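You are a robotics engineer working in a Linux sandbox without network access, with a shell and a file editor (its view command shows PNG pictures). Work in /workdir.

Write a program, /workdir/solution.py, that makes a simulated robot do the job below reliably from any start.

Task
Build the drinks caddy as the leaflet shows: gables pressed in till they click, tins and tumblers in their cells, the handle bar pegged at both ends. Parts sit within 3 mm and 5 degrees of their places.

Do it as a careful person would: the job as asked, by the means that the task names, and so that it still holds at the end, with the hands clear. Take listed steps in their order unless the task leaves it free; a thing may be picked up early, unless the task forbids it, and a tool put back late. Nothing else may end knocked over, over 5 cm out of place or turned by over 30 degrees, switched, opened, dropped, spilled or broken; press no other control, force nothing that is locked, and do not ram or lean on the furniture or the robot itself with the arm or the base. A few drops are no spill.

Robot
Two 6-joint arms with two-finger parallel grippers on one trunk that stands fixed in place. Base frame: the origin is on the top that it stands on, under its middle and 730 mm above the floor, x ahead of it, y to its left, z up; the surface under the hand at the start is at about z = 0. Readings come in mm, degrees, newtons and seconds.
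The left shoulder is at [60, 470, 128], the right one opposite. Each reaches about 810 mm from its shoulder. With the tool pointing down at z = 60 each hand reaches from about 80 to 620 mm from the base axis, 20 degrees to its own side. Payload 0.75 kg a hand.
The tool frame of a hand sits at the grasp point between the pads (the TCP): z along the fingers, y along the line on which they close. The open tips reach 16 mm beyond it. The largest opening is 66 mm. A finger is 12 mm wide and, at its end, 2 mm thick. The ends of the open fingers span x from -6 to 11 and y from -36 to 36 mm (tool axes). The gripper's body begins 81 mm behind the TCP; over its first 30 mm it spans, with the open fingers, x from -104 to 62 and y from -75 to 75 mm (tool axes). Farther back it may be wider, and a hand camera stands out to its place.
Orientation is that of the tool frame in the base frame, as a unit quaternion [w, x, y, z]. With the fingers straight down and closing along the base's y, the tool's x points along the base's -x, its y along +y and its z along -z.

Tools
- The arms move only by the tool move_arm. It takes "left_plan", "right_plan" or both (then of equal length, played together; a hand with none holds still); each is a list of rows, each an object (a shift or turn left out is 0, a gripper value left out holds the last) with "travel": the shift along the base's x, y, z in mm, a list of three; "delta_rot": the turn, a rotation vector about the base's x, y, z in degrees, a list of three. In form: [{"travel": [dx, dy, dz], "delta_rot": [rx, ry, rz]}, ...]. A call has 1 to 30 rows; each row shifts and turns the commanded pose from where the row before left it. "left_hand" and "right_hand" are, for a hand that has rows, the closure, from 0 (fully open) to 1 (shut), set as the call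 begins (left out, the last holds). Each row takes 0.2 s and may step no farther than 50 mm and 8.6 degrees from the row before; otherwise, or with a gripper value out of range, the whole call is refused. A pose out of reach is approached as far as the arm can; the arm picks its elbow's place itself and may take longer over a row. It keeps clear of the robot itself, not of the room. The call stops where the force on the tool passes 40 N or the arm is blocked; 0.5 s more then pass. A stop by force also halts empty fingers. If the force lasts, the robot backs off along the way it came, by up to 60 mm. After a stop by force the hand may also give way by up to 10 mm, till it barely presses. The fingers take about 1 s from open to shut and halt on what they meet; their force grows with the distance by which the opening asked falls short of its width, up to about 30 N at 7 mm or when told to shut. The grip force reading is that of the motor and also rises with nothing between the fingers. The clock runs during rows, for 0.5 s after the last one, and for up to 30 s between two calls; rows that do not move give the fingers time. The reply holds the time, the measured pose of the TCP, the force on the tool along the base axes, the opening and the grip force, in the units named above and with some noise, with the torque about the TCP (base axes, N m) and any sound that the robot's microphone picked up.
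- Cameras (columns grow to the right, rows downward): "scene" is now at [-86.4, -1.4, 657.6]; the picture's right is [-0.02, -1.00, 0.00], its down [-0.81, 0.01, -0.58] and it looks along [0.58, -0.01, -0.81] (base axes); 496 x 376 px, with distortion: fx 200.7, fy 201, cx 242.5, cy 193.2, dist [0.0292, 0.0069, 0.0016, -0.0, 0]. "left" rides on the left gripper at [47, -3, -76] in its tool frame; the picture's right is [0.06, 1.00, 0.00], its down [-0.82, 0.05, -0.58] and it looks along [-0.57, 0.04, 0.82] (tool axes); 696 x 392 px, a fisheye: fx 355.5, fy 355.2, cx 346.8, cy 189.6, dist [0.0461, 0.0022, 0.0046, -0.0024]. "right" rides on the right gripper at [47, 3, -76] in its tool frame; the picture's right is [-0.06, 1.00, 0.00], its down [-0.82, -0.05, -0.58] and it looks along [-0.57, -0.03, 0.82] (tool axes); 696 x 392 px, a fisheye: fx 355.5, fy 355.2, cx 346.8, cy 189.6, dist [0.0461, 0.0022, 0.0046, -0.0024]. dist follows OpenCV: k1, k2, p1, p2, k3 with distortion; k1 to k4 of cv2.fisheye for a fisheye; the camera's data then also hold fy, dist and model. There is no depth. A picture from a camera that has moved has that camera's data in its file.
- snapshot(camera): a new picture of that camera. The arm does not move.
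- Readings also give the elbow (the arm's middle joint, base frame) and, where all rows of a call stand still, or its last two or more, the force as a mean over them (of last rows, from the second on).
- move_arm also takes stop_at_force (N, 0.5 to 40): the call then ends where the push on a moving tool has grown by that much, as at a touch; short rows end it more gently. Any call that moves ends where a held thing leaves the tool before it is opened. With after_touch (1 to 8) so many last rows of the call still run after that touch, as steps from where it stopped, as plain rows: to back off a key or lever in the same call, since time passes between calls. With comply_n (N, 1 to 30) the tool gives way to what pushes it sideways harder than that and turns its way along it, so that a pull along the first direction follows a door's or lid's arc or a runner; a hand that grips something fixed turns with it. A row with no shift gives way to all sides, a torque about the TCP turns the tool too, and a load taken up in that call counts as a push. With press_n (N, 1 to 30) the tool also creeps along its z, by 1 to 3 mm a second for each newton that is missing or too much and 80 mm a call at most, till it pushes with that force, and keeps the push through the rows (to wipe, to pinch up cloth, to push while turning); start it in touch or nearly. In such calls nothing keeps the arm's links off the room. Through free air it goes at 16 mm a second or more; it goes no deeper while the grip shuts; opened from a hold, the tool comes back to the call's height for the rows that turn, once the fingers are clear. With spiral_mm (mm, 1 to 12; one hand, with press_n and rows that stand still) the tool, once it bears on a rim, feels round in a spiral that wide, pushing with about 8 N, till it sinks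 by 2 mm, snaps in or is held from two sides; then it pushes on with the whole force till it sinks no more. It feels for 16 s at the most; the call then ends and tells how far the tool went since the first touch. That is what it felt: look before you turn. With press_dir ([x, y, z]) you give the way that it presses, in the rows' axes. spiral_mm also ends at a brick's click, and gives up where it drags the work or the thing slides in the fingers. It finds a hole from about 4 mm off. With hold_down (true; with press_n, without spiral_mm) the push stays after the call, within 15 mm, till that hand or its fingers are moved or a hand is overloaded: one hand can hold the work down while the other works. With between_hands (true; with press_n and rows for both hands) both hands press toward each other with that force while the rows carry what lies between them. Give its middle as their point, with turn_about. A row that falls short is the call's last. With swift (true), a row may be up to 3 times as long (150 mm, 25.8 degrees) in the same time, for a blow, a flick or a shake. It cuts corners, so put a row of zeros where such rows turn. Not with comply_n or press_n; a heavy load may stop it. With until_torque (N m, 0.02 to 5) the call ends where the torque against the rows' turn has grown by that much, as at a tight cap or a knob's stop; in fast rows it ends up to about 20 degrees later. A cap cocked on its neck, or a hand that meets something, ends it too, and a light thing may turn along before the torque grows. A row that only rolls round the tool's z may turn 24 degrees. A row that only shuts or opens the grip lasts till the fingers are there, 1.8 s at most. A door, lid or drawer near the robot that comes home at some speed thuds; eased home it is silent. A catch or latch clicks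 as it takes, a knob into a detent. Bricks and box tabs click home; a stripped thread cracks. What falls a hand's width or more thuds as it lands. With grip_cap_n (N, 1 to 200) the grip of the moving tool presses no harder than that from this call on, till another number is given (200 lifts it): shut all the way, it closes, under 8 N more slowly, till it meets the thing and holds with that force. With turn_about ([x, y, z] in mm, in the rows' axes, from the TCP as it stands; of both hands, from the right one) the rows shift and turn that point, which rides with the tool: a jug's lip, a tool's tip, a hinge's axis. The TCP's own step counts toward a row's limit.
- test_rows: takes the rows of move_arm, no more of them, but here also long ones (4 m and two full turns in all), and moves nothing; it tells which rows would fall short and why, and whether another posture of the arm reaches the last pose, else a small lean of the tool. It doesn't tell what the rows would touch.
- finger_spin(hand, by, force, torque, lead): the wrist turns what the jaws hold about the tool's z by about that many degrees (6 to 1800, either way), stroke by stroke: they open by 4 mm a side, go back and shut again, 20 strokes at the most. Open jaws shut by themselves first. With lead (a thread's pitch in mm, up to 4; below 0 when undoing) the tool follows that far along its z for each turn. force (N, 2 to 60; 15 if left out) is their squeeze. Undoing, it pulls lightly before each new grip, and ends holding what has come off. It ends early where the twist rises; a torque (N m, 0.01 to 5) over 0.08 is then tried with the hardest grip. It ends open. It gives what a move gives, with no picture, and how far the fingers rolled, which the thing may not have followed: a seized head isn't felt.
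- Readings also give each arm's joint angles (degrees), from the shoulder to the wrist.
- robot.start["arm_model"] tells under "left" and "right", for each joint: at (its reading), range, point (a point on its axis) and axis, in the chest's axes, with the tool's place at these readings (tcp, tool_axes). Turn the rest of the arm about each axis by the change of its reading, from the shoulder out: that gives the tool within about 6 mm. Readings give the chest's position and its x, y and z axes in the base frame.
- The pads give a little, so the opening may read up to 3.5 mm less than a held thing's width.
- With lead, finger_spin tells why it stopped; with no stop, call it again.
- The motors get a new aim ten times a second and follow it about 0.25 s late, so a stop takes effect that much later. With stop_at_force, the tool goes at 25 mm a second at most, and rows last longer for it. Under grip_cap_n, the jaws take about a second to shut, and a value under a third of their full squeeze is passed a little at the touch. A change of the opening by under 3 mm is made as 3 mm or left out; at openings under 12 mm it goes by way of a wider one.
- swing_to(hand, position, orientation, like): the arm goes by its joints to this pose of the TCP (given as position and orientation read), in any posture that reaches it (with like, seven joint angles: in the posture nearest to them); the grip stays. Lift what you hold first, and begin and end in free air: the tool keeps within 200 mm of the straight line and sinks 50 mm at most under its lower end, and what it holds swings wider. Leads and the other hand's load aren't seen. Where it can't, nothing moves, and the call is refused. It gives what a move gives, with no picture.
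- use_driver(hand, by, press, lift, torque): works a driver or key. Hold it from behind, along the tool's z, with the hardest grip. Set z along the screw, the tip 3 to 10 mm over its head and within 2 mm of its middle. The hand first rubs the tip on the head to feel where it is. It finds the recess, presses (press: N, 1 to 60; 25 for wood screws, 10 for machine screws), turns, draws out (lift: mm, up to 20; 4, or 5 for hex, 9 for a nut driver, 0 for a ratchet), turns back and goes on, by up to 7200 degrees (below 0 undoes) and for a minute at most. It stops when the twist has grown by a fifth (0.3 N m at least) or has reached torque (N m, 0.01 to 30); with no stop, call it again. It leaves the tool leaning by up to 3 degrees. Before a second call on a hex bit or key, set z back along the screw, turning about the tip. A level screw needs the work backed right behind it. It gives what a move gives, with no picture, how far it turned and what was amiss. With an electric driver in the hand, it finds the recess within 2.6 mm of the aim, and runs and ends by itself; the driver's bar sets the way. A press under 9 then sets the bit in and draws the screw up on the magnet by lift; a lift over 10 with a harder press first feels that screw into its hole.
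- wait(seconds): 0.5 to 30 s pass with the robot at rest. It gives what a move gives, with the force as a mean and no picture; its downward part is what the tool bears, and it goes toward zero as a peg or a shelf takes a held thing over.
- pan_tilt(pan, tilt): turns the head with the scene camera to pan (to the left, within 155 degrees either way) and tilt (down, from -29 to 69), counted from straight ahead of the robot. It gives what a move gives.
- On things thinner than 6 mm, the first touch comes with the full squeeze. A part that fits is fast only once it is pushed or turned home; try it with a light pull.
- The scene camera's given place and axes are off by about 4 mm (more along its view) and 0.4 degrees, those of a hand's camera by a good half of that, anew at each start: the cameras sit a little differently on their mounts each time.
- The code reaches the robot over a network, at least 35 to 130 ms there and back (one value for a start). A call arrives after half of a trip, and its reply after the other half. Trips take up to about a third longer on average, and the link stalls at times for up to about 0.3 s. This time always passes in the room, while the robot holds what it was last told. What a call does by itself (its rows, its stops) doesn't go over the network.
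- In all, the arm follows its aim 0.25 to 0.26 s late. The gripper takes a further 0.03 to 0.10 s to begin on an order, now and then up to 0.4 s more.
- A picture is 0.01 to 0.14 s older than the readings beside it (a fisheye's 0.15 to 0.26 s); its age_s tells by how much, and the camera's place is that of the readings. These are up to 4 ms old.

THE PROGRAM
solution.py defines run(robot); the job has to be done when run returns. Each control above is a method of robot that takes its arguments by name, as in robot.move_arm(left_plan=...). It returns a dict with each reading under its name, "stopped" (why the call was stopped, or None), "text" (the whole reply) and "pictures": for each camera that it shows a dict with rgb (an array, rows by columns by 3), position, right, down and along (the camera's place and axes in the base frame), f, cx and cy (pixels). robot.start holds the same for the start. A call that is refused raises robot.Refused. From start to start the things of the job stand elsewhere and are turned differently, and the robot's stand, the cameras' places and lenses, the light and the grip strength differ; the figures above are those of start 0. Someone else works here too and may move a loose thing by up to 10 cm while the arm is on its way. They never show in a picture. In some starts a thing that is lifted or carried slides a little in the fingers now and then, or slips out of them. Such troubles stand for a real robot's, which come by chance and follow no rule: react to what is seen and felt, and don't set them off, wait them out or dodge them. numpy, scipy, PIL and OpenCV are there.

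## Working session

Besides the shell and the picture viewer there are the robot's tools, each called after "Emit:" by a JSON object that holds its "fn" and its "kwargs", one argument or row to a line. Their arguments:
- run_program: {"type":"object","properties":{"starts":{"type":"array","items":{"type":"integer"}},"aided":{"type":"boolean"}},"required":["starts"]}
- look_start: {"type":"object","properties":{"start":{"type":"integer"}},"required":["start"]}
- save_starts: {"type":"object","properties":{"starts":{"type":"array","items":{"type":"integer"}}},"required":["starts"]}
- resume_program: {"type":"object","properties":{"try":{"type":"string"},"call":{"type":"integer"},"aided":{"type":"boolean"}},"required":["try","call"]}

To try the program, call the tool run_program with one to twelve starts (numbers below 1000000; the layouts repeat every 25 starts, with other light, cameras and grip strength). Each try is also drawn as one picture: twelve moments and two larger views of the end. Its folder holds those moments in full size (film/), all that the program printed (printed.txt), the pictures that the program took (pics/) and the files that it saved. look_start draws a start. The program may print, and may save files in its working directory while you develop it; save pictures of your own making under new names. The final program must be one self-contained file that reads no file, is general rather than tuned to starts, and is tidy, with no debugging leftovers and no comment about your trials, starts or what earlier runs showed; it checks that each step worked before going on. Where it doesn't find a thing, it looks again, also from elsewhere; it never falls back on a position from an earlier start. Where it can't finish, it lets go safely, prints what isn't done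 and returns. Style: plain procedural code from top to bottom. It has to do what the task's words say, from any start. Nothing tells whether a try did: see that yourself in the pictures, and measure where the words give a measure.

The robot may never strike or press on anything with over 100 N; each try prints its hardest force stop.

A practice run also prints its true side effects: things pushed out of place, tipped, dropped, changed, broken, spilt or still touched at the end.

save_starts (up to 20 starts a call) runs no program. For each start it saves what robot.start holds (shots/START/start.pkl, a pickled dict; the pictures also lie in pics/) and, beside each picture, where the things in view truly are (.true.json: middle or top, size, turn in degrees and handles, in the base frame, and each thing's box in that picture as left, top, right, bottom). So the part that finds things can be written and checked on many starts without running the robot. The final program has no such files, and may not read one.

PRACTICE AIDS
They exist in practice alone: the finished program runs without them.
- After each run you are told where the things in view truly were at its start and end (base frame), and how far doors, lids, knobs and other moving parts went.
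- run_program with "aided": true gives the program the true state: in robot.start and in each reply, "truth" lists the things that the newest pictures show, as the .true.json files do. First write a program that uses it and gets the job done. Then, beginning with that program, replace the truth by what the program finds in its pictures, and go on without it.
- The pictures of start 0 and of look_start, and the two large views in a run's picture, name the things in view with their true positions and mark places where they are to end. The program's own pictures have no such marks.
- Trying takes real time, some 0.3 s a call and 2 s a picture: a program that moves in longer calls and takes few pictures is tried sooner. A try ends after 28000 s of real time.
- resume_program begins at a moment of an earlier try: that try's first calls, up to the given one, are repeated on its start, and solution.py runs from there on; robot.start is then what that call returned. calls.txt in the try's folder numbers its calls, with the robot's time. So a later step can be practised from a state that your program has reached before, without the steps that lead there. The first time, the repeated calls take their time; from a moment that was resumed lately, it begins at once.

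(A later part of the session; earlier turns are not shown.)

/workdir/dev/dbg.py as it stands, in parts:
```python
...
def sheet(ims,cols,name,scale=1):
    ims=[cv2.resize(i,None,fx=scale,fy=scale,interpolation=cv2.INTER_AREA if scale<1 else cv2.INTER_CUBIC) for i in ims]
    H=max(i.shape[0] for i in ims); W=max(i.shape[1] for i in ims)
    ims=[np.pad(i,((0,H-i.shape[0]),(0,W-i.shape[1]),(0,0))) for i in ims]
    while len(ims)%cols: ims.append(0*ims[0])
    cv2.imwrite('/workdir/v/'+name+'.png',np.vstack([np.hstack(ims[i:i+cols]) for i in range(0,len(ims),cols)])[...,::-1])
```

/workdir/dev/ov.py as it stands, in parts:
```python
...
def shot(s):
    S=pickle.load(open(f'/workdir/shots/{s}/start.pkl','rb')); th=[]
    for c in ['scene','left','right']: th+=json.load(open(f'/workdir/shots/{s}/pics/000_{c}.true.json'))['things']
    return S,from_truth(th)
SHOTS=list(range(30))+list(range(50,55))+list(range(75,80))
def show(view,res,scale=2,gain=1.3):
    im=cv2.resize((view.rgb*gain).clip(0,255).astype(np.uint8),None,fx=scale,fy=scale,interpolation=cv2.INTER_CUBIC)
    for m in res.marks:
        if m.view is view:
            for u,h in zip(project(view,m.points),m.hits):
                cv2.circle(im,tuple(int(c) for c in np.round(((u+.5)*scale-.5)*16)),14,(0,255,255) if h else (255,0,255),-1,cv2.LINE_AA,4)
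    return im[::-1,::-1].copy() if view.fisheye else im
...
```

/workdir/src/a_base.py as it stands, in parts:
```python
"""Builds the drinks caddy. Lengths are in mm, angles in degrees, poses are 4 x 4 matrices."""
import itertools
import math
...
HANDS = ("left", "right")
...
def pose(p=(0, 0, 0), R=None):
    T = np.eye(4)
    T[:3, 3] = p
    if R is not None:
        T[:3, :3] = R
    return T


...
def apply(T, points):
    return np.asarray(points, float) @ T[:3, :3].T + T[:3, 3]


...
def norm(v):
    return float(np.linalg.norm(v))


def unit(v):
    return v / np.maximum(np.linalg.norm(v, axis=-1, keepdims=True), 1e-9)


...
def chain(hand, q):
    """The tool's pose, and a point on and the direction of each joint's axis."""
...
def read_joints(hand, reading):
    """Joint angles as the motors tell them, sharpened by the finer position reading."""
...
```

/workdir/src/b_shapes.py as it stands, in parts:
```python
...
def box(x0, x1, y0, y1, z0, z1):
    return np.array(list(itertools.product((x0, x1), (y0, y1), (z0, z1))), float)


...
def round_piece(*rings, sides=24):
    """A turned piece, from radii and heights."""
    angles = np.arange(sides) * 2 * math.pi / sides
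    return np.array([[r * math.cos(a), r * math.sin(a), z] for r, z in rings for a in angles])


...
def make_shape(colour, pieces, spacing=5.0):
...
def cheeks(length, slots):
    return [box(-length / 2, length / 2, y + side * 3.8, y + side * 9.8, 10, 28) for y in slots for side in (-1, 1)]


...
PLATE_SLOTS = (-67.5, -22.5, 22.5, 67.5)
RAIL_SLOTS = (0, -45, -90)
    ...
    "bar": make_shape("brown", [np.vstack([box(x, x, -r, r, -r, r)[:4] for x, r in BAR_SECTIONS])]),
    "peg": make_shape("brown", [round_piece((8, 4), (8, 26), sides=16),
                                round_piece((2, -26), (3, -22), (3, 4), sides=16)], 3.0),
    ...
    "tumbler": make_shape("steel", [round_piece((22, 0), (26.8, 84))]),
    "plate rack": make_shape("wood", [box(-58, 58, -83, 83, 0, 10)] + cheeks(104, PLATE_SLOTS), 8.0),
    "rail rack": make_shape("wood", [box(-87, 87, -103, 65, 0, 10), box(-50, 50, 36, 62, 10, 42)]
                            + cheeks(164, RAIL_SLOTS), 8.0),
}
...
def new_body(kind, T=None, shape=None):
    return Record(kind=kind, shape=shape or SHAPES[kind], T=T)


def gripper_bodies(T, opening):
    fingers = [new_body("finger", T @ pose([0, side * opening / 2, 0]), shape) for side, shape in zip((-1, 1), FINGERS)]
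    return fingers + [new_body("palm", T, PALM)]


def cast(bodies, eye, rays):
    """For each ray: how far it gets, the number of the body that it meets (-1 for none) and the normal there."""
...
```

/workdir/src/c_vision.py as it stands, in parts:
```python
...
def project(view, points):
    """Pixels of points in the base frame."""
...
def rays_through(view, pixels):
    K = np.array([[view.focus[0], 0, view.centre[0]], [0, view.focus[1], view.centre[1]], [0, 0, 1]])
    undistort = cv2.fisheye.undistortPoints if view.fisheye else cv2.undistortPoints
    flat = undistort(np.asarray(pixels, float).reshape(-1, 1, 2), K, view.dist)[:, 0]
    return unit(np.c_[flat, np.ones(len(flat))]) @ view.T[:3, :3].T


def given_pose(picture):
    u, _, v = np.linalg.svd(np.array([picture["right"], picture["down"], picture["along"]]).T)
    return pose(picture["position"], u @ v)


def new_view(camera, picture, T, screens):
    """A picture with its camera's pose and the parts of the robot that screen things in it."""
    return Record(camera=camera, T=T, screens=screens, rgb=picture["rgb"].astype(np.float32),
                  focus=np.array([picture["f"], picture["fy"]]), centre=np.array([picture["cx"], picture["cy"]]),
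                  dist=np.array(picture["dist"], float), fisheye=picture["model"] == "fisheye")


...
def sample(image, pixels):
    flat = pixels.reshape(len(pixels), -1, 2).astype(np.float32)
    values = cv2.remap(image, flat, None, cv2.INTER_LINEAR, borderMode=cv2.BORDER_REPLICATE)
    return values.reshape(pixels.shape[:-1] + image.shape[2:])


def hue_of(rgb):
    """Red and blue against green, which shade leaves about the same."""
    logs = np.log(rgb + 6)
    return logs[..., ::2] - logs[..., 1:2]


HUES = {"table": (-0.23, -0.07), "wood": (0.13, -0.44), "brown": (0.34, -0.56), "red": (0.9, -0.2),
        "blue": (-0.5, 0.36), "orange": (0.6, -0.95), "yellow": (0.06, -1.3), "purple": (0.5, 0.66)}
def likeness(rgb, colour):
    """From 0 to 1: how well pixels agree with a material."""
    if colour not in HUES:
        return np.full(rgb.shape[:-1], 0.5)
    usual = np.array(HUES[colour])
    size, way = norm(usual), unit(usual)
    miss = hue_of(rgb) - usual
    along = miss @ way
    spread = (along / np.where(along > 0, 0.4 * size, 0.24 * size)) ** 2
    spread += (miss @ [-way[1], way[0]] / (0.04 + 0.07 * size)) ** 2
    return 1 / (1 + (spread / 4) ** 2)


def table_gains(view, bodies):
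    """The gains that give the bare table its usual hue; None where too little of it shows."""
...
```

View /workdir/v/a.png

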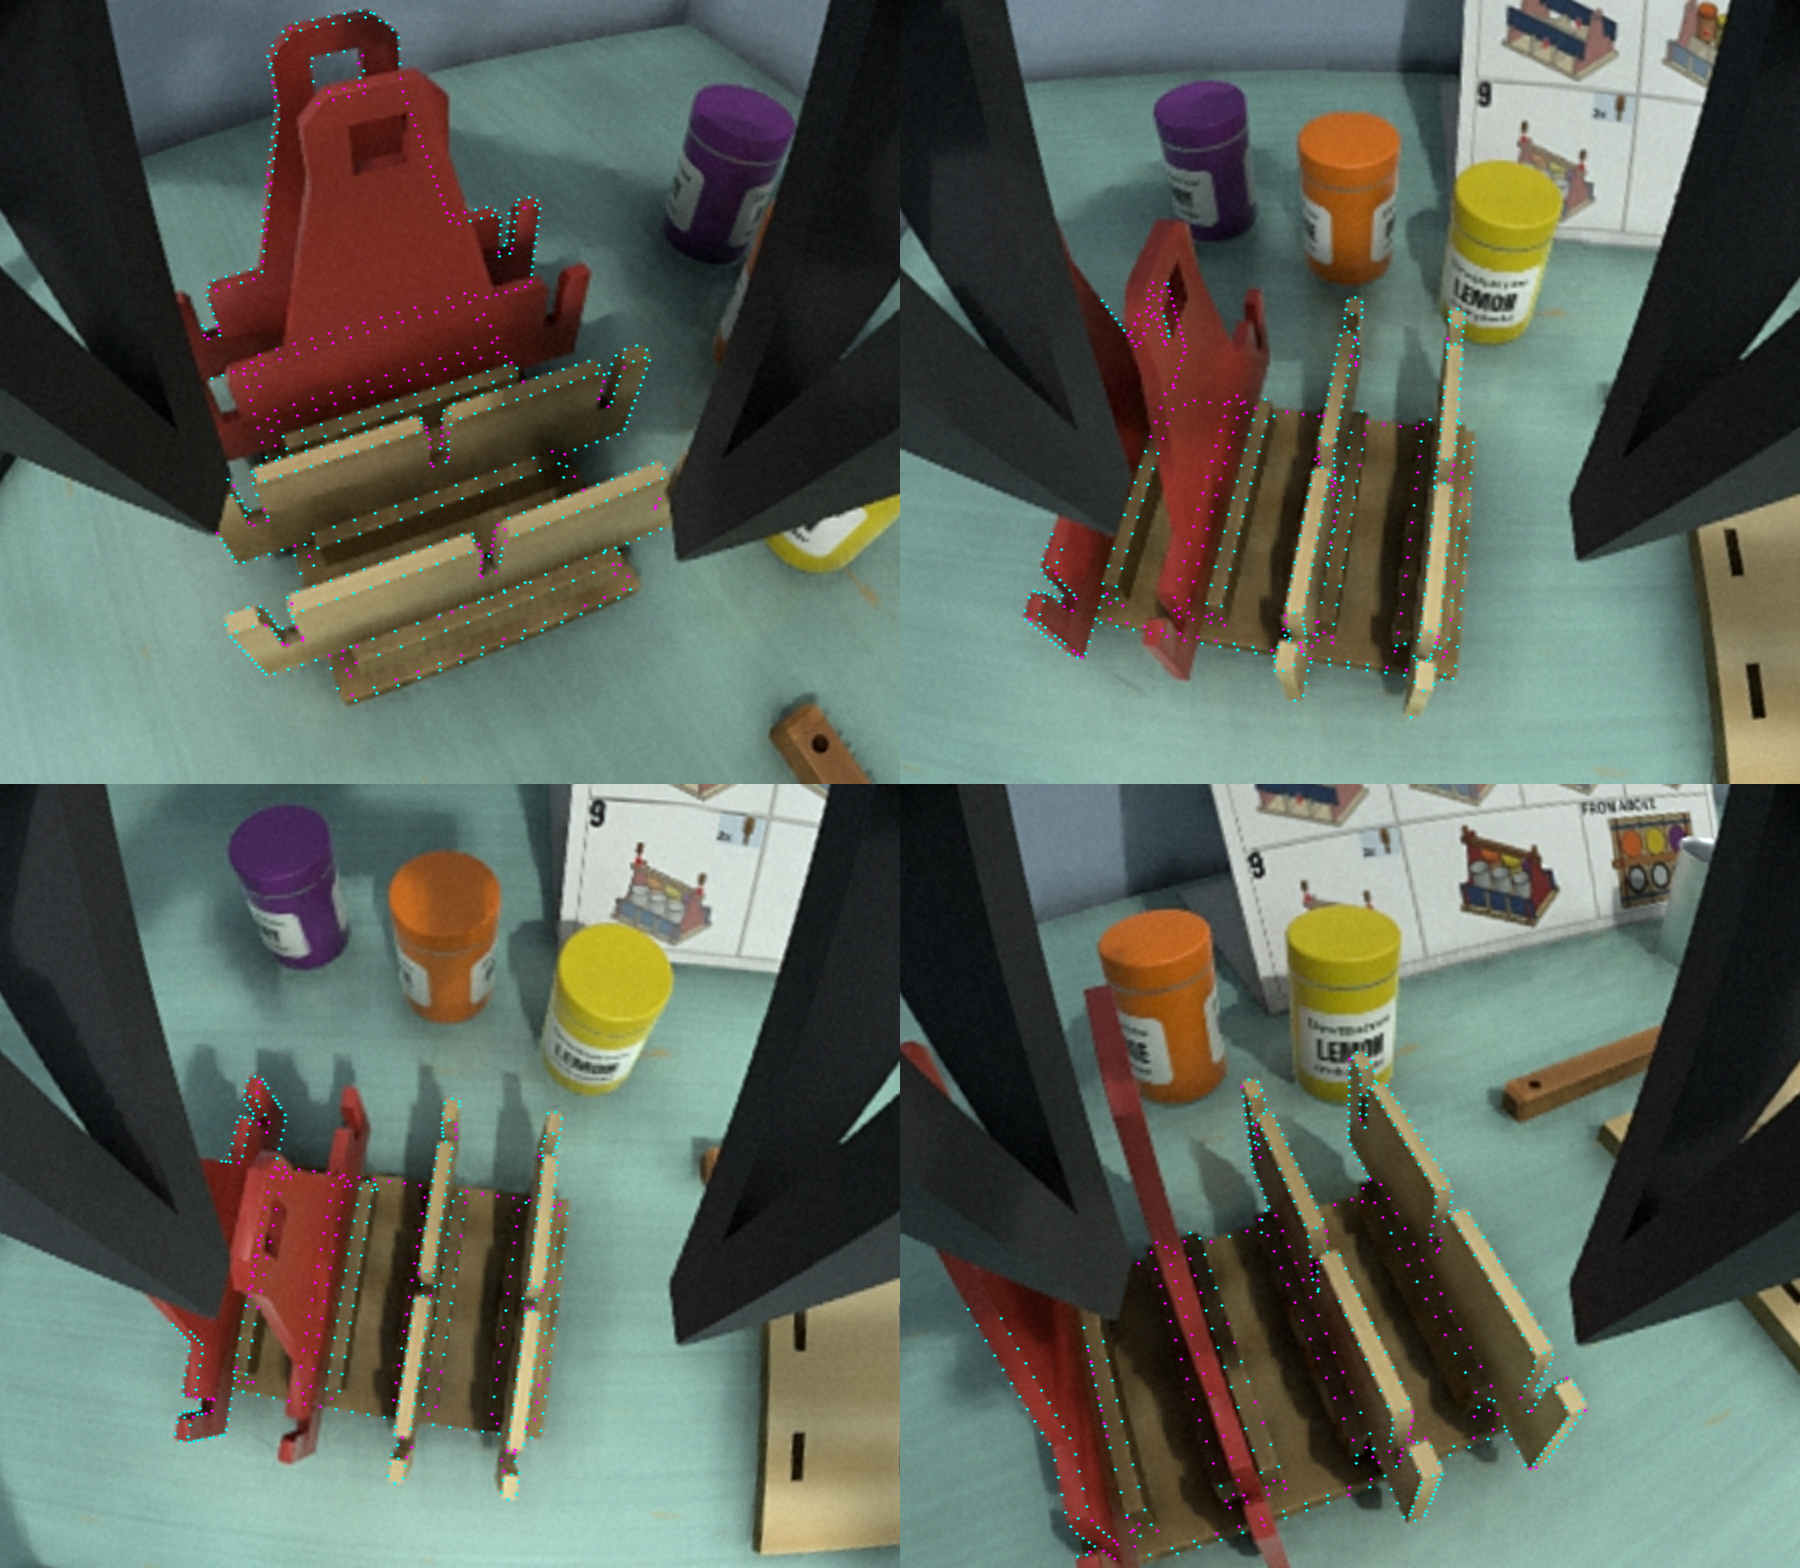

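View /workdir/v/b.png

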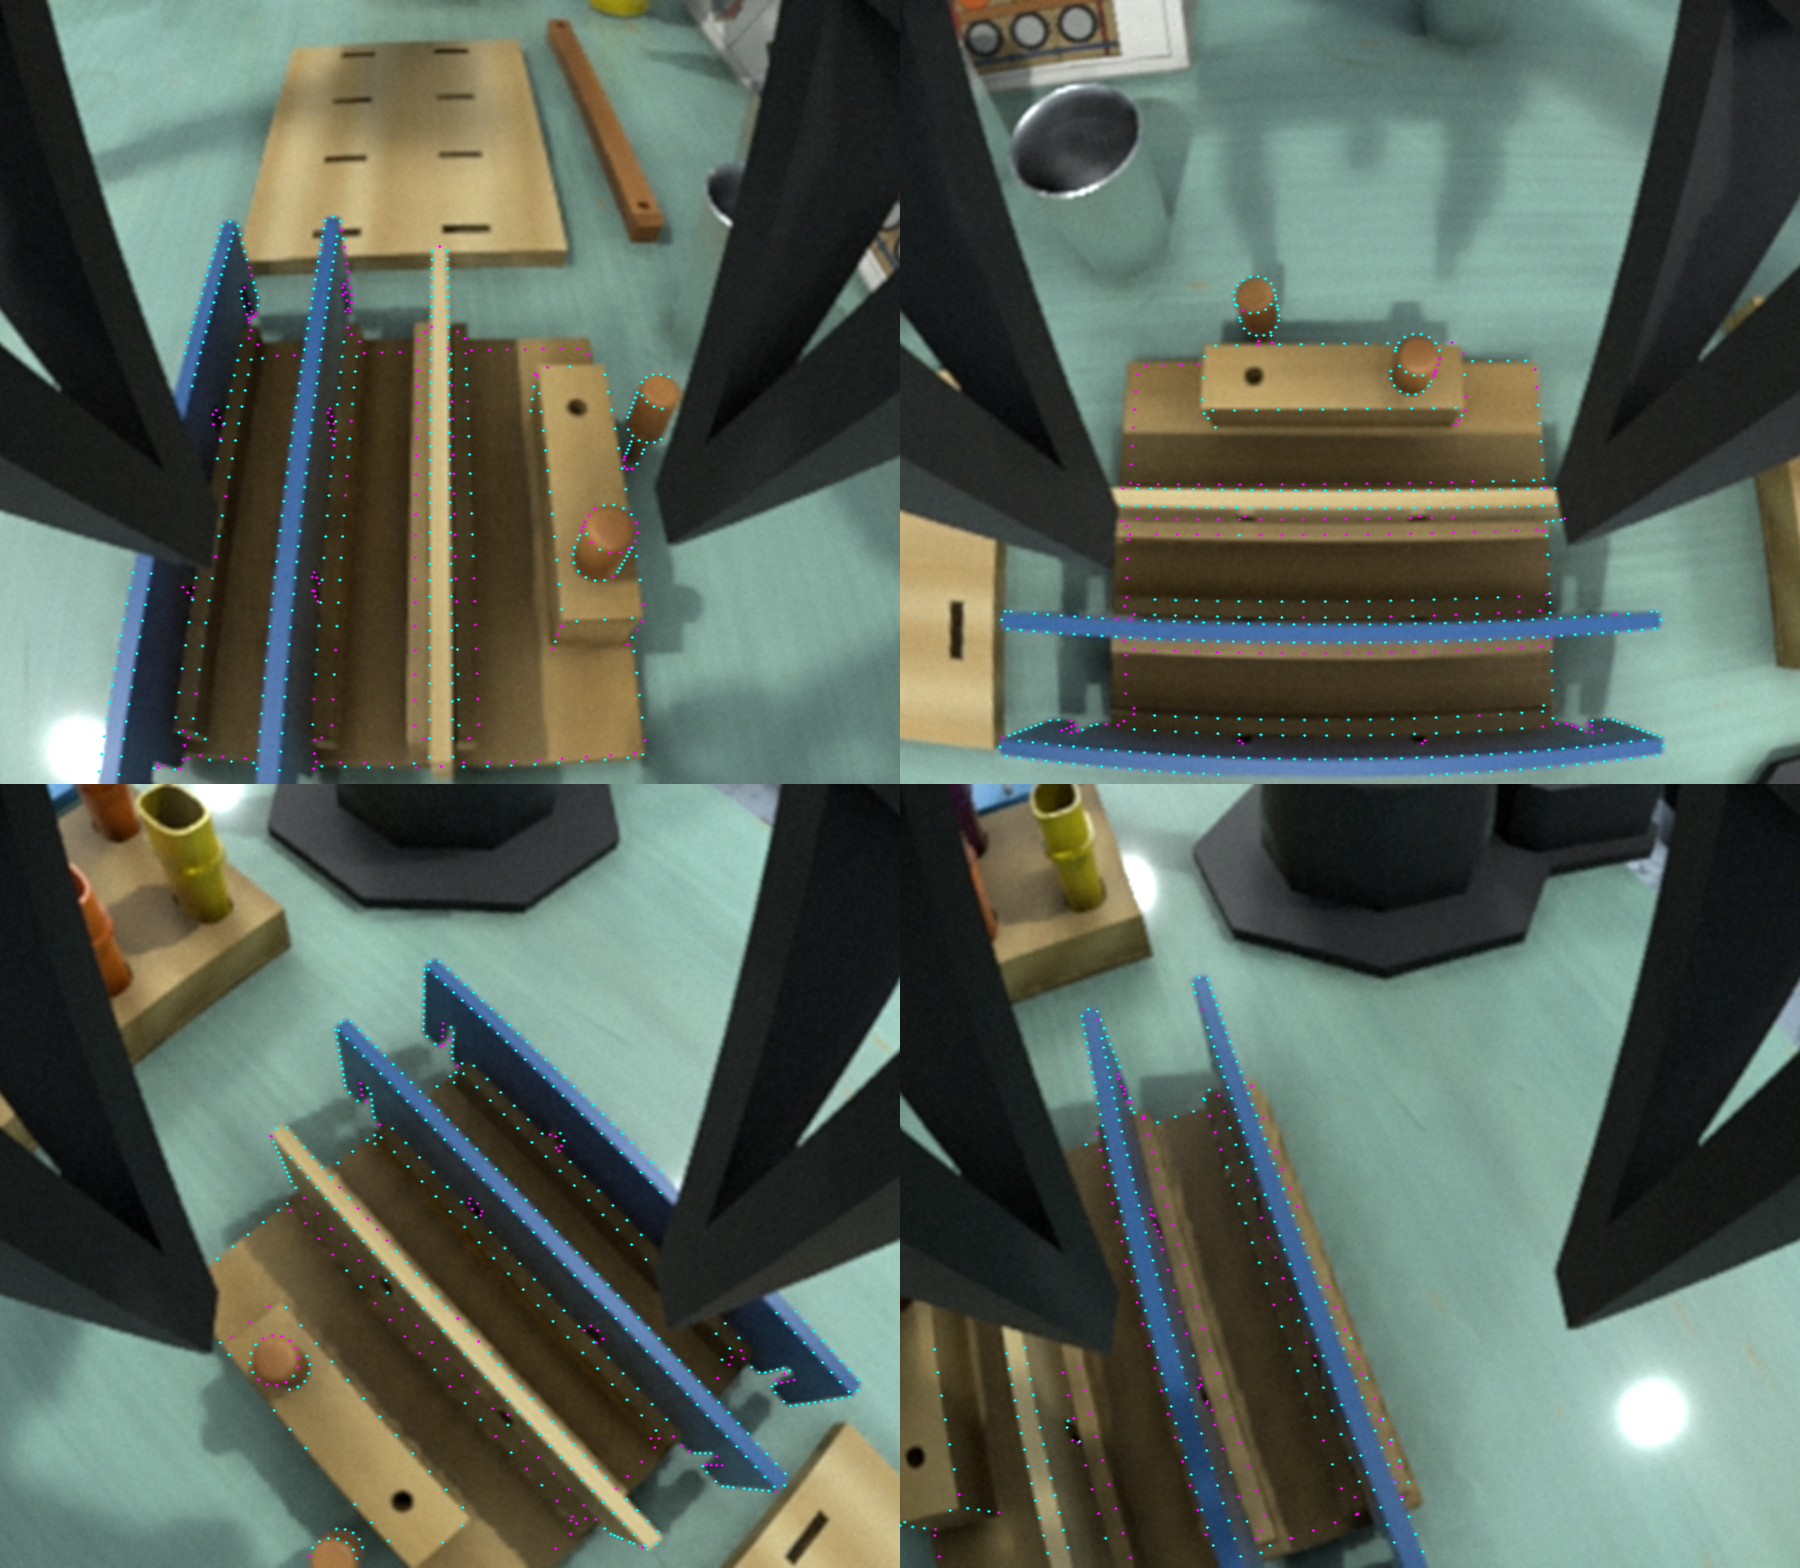

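```bash
cd /workdir; python - <<'E'
import re
p='src/b_shapes.py'; s=open(p).read()
s=s.replace('y + side * 3.8, y + side * 9.8, 10, 28','y + side * 3.6, y + side * 8.8, 10, 30')
s=s.replace('[box(-58, 58, -83, 83, 0, 10)] + cheeks(104, PLATE_SLOTS)','[box(-60, 60, -82.5, 82.5, 0, 10)] + cheeks(110, PLATE_SLOTS)')
s=s.replace('''[box(-87, 87, -103, 65, 0, 10), box(-50, 50, 36, 62, 10, 42)]
                            + cheeks(164, RAIL_SLOTS)''','''[box(-90, 90, -105, 65, 0, 10), box(-50, 50, 37.5, 62.5, 10, 40)]
                            + cheeks(170, RAIL_SLOTS)''')
s=s.replace('round_piece((8, 4), (8, 26), sides=16)','round_piece((8, 4), (8, 24), (6, 26), sides=16)')
s=s.replace('''    "plate rack": make''','''    "mouth": make_shape("steel", [round_piece((25.5, 83.5), (25.5, 84))]),
    "plate rack": make''')
open(p,'w').write(s)
p='src/c_vision.py'; s=open(p).read()
s=s.replace('''    if colour not in HUES:
        return np.full(rgb.shape[:-1], 0.5)
''','''    if colour == "steel":
        spread = (((hue_of(rgb) - (0, 0.03)) / (0.075, 0.07)) ** 2).sum(-1)
        return 1 / (1 + (spread / 4) ** 2) / (1 + (rgb[..., 1] / 130) ** 6)
''')
s+='''

# ---------------------------------------------------------------- searching by colour

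def screened(view, bodies, step=4):
    """The pixels in which those bodies or the robot show."""
    height, width = view.rgb.shape[:2]
    pixels = np.stack(np.meshgrid(np.arange(0, width, step), np.arange(0, height, step)), -1) + (step - 1) / 2
    met = cast(bodies + view.screens, view.T[:3, 3], rays_through(view, pixels))[1].reshape(pixels.shape[:2])
    return np.kron(met >= 0, np.ones((step, step), bool))[:height, :width]


def colour_map(view, colour, hidden):
    """Per pixel: above zero for the colour, below for any other, and zero where nothing can be told."""
    image = (likeness(cv2.GaussianBlur(view.rgb, (0, 0), 0.7), colour) - 0.4).astype(np.float32)
    image[hidden] = image[[0, -1]] = image[:, [0, -1]] = 0
    return image


def agreement(view, image, marks, poses, width):
    """For each pose: how well marks have their colour on the inside and, on the outline, not on the outside."""
    points, along, one, two = (np.einsum("nij,mj->nmi", poses[:, :3, :3], part) for part in marks)
    points = points + poses[:, None, :3, 3]
    sight = points - view.T[:3, 3]
    across = np.cross(sight, along)
    across = unit(across * np.sign((across * (one + two)).sum(-1, keepdims=True)))
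    outline = (one * sight).sum(-1) * (two * sight).sum(-1) < 0
    inner = sample(image, project(view, points - np.where(outline[..., None], across * width, (one + two) * 1.5)))
    outer = sample(image, project(view, points + across * width))
    return inner.mean(1) - 0.7 * (outer * outline).sum(1) / (outline.sum(1) + 2)


def hunt(views, parts, low, high, known=(), resting=True, count=1):
    """Poses, best first and with their merits, at which a group of parts would explain the pictures.

    The parts are bodies posed in the group's frame; low and high bound the space that is searched.
    A resting group stands on the table; any other may lie anyhow."""
    random = np.random.default_rng(1)
    hidden = [screened(view, list(known)) for view in views]
    layers = []
    for colour in dict.fromkeys(part.shape.colour for part in parts):
        marks = np.hstack([[apply(part.T, part.shape.marks)]
                           + [way @ part.T[:3, :3].T for way in (part.shape.along, part.shape.one, part.shape.two)]
                           for part in parts if part.shape.colour == colour])
        layers.append((marks[:, random.permutation(marks.shape[1])[:130]],
                       [colour_map(view, colour, mask) for view, mask in zip(views, hidden)]))
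    marks, images = layers[0]
    size = norm(np.ptp(marks[0], axis=0))
    spots = random.uniform(low, high, (300, 200, 3))
    votes = np.array([sample(image, project(view, spots)) for view, image in zip(views, images)])
    seeds = spots[(votes.min(0) > -0.1) & (votes.sum(0) > 0.15 * min(2, len(views)))]
    if not len(seeds):
        return []

    def merits(poses, blur):
        total = 0
        for layer_marks, layer_images in layers:
            for view, image in zip(views, layer_images):
                grain = norm(poses[0, :3, 3] - view.T[:3, 3]) / view.focus[0]
                soft = cv2.GaussianBlur(image, (0, 0), max(0.3, blur / grain))
                total = total + agreement(view, soft, layer_marks, poses, max(2.5, grain, blur))
        return total / len(layers) / len(views)

    free = np.array([1, 1, 0, 0, 0, 1] if resting else [1] * 6)
    poses = np.tile(np.eye(4), (1200, 1, 1))
    poses[:, :3, :3] = Rotation.from_rotvec(random.uniform(-math.pi, math.pi, (1200, 3)) * free[3:]).as_matrix()
    anchors = np.einsum("nij,nj->ni", poses[:, :3, :3], random.choice(marks[0], 1200))
    poses[:, :3, 3] = (random.choice(seeds, 1200) - anchors) * free[:3]
    scores = merits(poses, size / 30)
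    for stride, kept in zip(np.geomspace(0.1, 0.008, 9), (60, 50, 40, 30, 24, 18, 14, 12, 12)):
        poses = poses[apart(poses, scores, stride * size)[:kept]].repeat(16, 0)
        steps = random.normal(size=(len(poses), 6)) * free * stride * (np.arange(len(poses)) % 16 > 0)[:, None]
        poses[:, :3, :3] = Rotation.from_rotvec(steps[:, 3:] * 2.5).as_matrix() @ poses[:, :3, :3]
        poses[:, :3, 3] += steps[:, :3] * size
        scores = merits(poses, size * stride / 3)
    return [(poses[i], scores[i]) for i in apart(poses, scores, size / 3)[:count]]


def apart(poses, scores, distance):
    """The numbers of the best poses, leaving out those near a better one."""
    left, chosen = np.argsort(-scores), []
    while len(left) and len(chosen) < 60:
        chosen.append(left[0])
        left = left[np.linalg.norm(poses[left, :3, 3] - poses[left[0], :3, 3], axis=1) > distance]
    return chosen
'''
open(p,'w').write(s)
p='src/b_shapes.py'; s=open(p).read()
s+='''

def link_body(a, b, radius):
    way = unit(b - a)
    side = unit(np.cross(way, [0.1, 0.2, 1]))
    T = pose(a, np.array([side, np.cross(way, side), way]).T)
    return new_body("link", T, link_shape(round(norm(b - a)), radius))


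@functools.cache
def link_shape(length, radius):
    return make_shape("dark", [round_piece((radius, -radius), (radius, length + radius), sides=8)], 0)


def arm_bodies(hand, q, opening):
    T, points, _ = chain(hand, q)
    links = [link_body(points[0] * [1, 1, 0], points[0], 75), link_body(points[0], points[2], 50),
             link_body(points[2], points[3], 50)]
    return gripper_bodies(T, opening) + links
'''
open(p,'w').write(s)
E
sed -i 's/^import itertools/import functools\nimport itertools/' src/a_base.py
cat > /tmp/s.py <<'E'
exec(open('/workdir/dev/ov.py').read())
G={'floor':[new_body('floor',pose([0,0,12]))],
 'plate rack':[new_body(k,pose([0,y,21])) for k,y in zip(('divider','divider','gable','gable'),PLATE_SLOTS)][::-1]+[new_body('plate rack',np.eye(4))],
 'rail rack':[new_body(k,pose([0,y,10])) for k,y in zip(('middle rail','side rail','side rail'),RAIL_SLOTS)][::-1]+[new_body('rail rack',np.eye(4))],
 'bar':[new_body('bar',pose([0,0,8]))],'orange tin':[new_body('orange tin',np.eye(4))],'lemon tin':[new_body('lemon tin',np.eye(4))],'berry tin':[new_body('berry tin',np.eye(4))],'tumbler':[new_body('mouth',np.eye(4))]}
t0=time.time()
for s in SHOTS[int(sys.argv[1])::2]:
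    S,B=shot(s); P=S['pictures']['scene']; v=new_view('scene',P,given_pose(P),sum([arm_bodies(h,read_joints(h,S),66) for h in HANDS],[]))
    v.rgb=v.rgb*table_gains(v,[]); out=[]; known=[]
    for k,parts in G.items():
        top=max(apply(p.T,p.shape.corners)[:,2].max() for p in parts)
        F=hunt([v],parts,[60,-470,80 if k=='tumbler' else 0],[680,720,top],known,count=4 if k=='tumbler' else 2)
        def err(T): return min([norm((b.T-T)[:2,3]) for b in B if b.kind==k]+[999])
        out.append(k[:5]+' '+' '.join('%d(%.2f)'%(err(T),m) for T,m in F))
        if F and k!='tumbler' and k[-3:]!='tin': known+=[new_body(p.kind,F[0][0]@p.T) for p in parts]
    print(s,' | '.join(out))
print(time.time()-t0)
E
export OMP_NUM_THREADS=1 OPENBLAS_NUM_THREADS=1; python /tmp/s.py 0 > /tmp/o0 & python /tmp/s.py 1 > /tmp/o1; wait; cat /tmp/o0 /tmp/o1
```

```text
0 floor 11(0.32) | plate 10(0.26) | rail  15(0.25) | bar 10(0.49) | orang 837(0.31) | lemon 42(0.44) | berry 35(0.48) | tumbl 332(0.32)
2 floor 10(0.38) | plate 8(0.33) | rail  9(0.31) | bar 10(0.64) | orang 17(0.38) | lemon 15(0.52) | berry 44(0.42) | tumbl 13(0.42)
4 floor 6(0.38) | plate 8(0.28) | rail  5(0.27) | bar 8(0.58) | orang 39(0.44) | lemon 37(0.39) | berry 44(0.42) | tumbl 420(0.37)
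6 floor 10(0.36) | plate 8(0.29) | rail  5(0.29) | bar 10(0.61) | orang 27(0.47) | lemon 27(0.44) | berry 27(0.43) | tumbl 691(0.39)
8 floor 3(0.42) | plate 3(0.32) | rail  6(0.30) | bar 5(0.60) | orang 26(0.35) | lemon 14(0.52) | berry 31(0.47) | tumbl 4(0.31)
10 floor 6(0.30) | plate 5(0.25) | rail  6(0.26) | bar 5(0.57) | orang 27(0.45) | lemon 6(0.48) | berry 26(0.43) | tumbl 652(0.31)
12 floor 6(0.42) | plate 3(0.30) | rail  8(0.27) | bar 11(0.59) | orang 23(0.45) | lemon 32(0.49) | berry 48(0.33) | tumbl 622(0.46)
14 floor 11(0.42) | plate 12(0.32) | rail  12(0.29) | bar 10(0.58) | orang 23(0.14) | lemon 37(0.47) | berry 34(0.48) | tumbl 331(0.32)
16 floor 6(0.36) | plate 9(0.31) | rail  6(0.28) | bar 5(0.57) | orang 5(0.42) | lemon 4(0.52) | berry 20(0.37) | tumbl 645(0.39)
18 floor 13(0.39) | plate 8(0.32) | rail  12(0.28) | bar 15(0.58) | orang 32(0.40) | lemon 17(0.52) | berry 46(0.46) | tumbl 164(0.35)
20 floor 11(0.39) | plate 8(0.29) | rail  14(0.30) | bar 13(0.48) | orang 18(0.42) | lemon 41(0.56) | berry 43(0.44) | tumbl 16(0.32)
22 floor 7(0.35) | plate 7(0.28) | rail  3(0.27) | bar 9(0.58) | orang 19(0.45) | lemon 15(0.37) | berry 43(0.34) | tumbl 7(0.35)
24 floor 3(0.44) | plate 5(0.32) | rail  1(0.29) | bar 7(0.69) | orang 17(0.50) | lemon 11(0.54) | berry 49(0.42) | tumbl 160(0.34) 226(0.34)
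26 floor 9(0.37) | plate 11(0.26) | rail  10(0.27) | bar 9(0.56) | orang 39(0.43) | lemon 13(0.51) | berry 35(0.43) | tumbl 214(0.32) 7(0.32)
28 floor 2(0.43) | plate 3(0.29) | rail  5(0.29) | bar 3(0.57) | orang 5(0.43) | lemon 32(0.41) | berry 7(0.36) | tumbl 200(0.30) 362(0.30) 263(0.30)
50 floor 3(0.37) | plate 4(0.26) | rail  6(0.26) | bar 8(0.53) | orang 410(-0.01) | lemon 33(0.43) | berry 31(0.49) | tumbl 174(0.35)
52 floor 5(0.34) | plate 6(0.29) | rail  4(0.28) | bar 7(0.51) | orang 37(0.39) | lemon 32(0.45) | berry 49(0.34) | tumbl 163(0.32)
54 floor 9(0.37) | plate 10(0.30) | rail  10(0.27) | bar 11(0.63) | orang 34(0.46) | lemon 791(0.33) | berry 44(0.44) | tumbl 283(0.34) 14(0.33)
76 floor 1(0.38) | plate 4(0.29) | rail  3(0.28) | bar 1(0.55) | orang 22(0.40) | lemon 0(0.53) | berry 24(0.44) | tumbl 238(0.37)
78 floor 1(0.35) | plate 5(0.24) | rail  1(0.20) | bar 5(0.52) | orang 23(0.40) | lemon 29(0.41) | berry 29(0.39) | tumbl 372(0.30) 193(0.29)
91.60958480834961
1 floor 4(0.33) | plate 4(0.24) | rail  2(0.23) | bar 5(0.47) | orang 20(0.35) | lemon 6(0.49) | berry 28(0.40) | tumbl 214(0.34)
3 floor 3(0.36) | plate 7(0.28) | rail  3(0.25) | bar 10(0.56) | orang 0(0.48) | lemon 21(0.43) | berry 3(0.46) | tumbl 532(0.28)
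5 floor 4(0.38) | plate 2(0.25) | rail  5(0.29) | bar 3(0.60) | orang 32(0.50) | lemon 42(0.48) | berry 15(0.45) | tumbl 695(0.28) 147(0.28)
7 floor 3(0.29) | plate 5(0.25) | rail  4(0.28) | bar 6(0.56) | orang 23(0.48) | lemon 748(0.30) | berry 25(0.48) | tumbl 328(0.40)
9 floor 2(0.36) | plate 7(0.26) | rail  1(0.23) | bar 5(0.50) | orang 29(0.35) | lemon 20(0.44) | berry 25(0.32) | tumbl 9(0.37)
11 floor 11(0.31) | plate 12(0.26) | rail  14(0.23) | bar 16(0.47) | orang 28(0.48) | lemon 34(0.51) | berry 46(0.38) | tumbl 300(0.38)
13 floor 7(0.29) | plate 5(0.26) | rail  7(0.24) | bar 8(0.57) | orang 35(0.47) | lemon 22(0.44) | berry 16(0.39) | tumbl 288(0.32)
15 floor 5(0.44) | plate 4(0.31) | rail  1(0.28) | bar 1(0.49) | orang 28(0.36) | lemon 8(0.50) | berry 46(0.41) | tumbl 445(0.37)
17 floor 1(0.36) | plate 0(0.32) | rail  2(0.29) | bar 2(0.58) | orang 30(0.47) | lemon 3(0.52) | berry 26(0.42) | tumbl 284(0.36) 3(0.36)
19 floor 6(0.36) | plate 3(0.28) | rail  11(0.26) | bar 7(0.56) | orang 30(0.45) | lemon 35(0.44) | berry 12(0.48) | tumbl 247(0.33)
21 floor 1(0.35) | plate 5(0.26) | rail  2(0.29) | bar 1(0.61) | orang 847(0.31) | lemon 3(0.52) | berry 37(0.40) | tumbl 162(0.37)
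23 floor 2(0.42) | plate 4(0.31) | rail  3(0.29) | bar 5(0.59) | orang 34(0.42) | lemon 8(0.49) | berry 79(0.43) | tumbl 588(0.41)
25 floor 5(0.27) | plate 5(0.25) | rail  7(0.25) | bar 5(0.52) | orang 851(0.35) | lemon 24(0.44) | berry 21(0.48) | tumbl 208(0.33)
27 floor 3(0.34) | plate 3(0.31) | rail  2(0.31) | bar 2(0.62) | orang 821(0.29) | lemon 26(0.45) | berry 11(0.23) | tumbl 4(0.39)
29 floor 5(0.29) | plate 2(0.23) | rail  8(0.25) | bar 2(0.50) | orang 24(0.40) | lemon 25(0.36) | berry 31(0.38) | tumbl 96(0.32)
51 floor 3(0.36) | plate 5(0.24) | rail  5(0.27) | bar 9(0.51) | orang 32(0.39) | lemon 20(0.50) | berry 22(0.42) | tumbl 209(0.34)
53 floor 2(0.41) | plate 4(0.24) | rail  4(0.23) | bar 8(0.51) | orang 39(0.40) | lemon 38(0.41) | berry 40(0.42) | tumbl 401(0.35)
75 floor 5(0.36) | plate 6(0.30) | rail  3(0.27) | bar 5(0.58) | orang 848(0.32) | lemon 31(0.47) | berry 25(0.49) | tumbl 2(0.38)
77 floor 6(0.32) | plate 5(0.30) | rail  6(0.27) | bar 8(0.55) | orang 3(0.35) | lemon 10(0.38) | berry 41(0.39) | tumbl 151(0.32)
79 floor 2(0.27) | plate 2(0.22) | rail  6(0.24) | bar 12(0.46) | orang 27(0.39) | lemon 777(0.31) | berry 39(0.38) | tumbl 252(0.33)
91.575439453125
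```

```bash
cd /workdir; cat > /tmp/s.py <<'E'
exec(open('/workdir/dev/ov.py').read())
ims=[]
for s in [1,9,17,26,52,24]:
    S,B=shot(s); P=S['pictures']['scene']; v=new_view('scene',P,given_pose(P),sum([arm_bodies(h,read_joints(h,S),66) for h in HANDS],[]))
    v.rgb=v.rgb*table_gains(v,[])
    c=project(v,np.array([480,-150,60.])).astype(int); sl=np.s_[max(0,c[1]-50):c[1]+50,c[0]-90:c[0]+90]
    m=colour_map(v,'steel',screened(v,[]))
    ims+=[(v.rgb*1.4).clip(0,255).astype(np.uint8)[sl],np.repeat(((m+.4)*255).astype(np.uint8)[sl][...,None],3,2)]
sheet(ims,4,'a',2.6)
E
python /tmp/s.py
```

```text
(no output)
```

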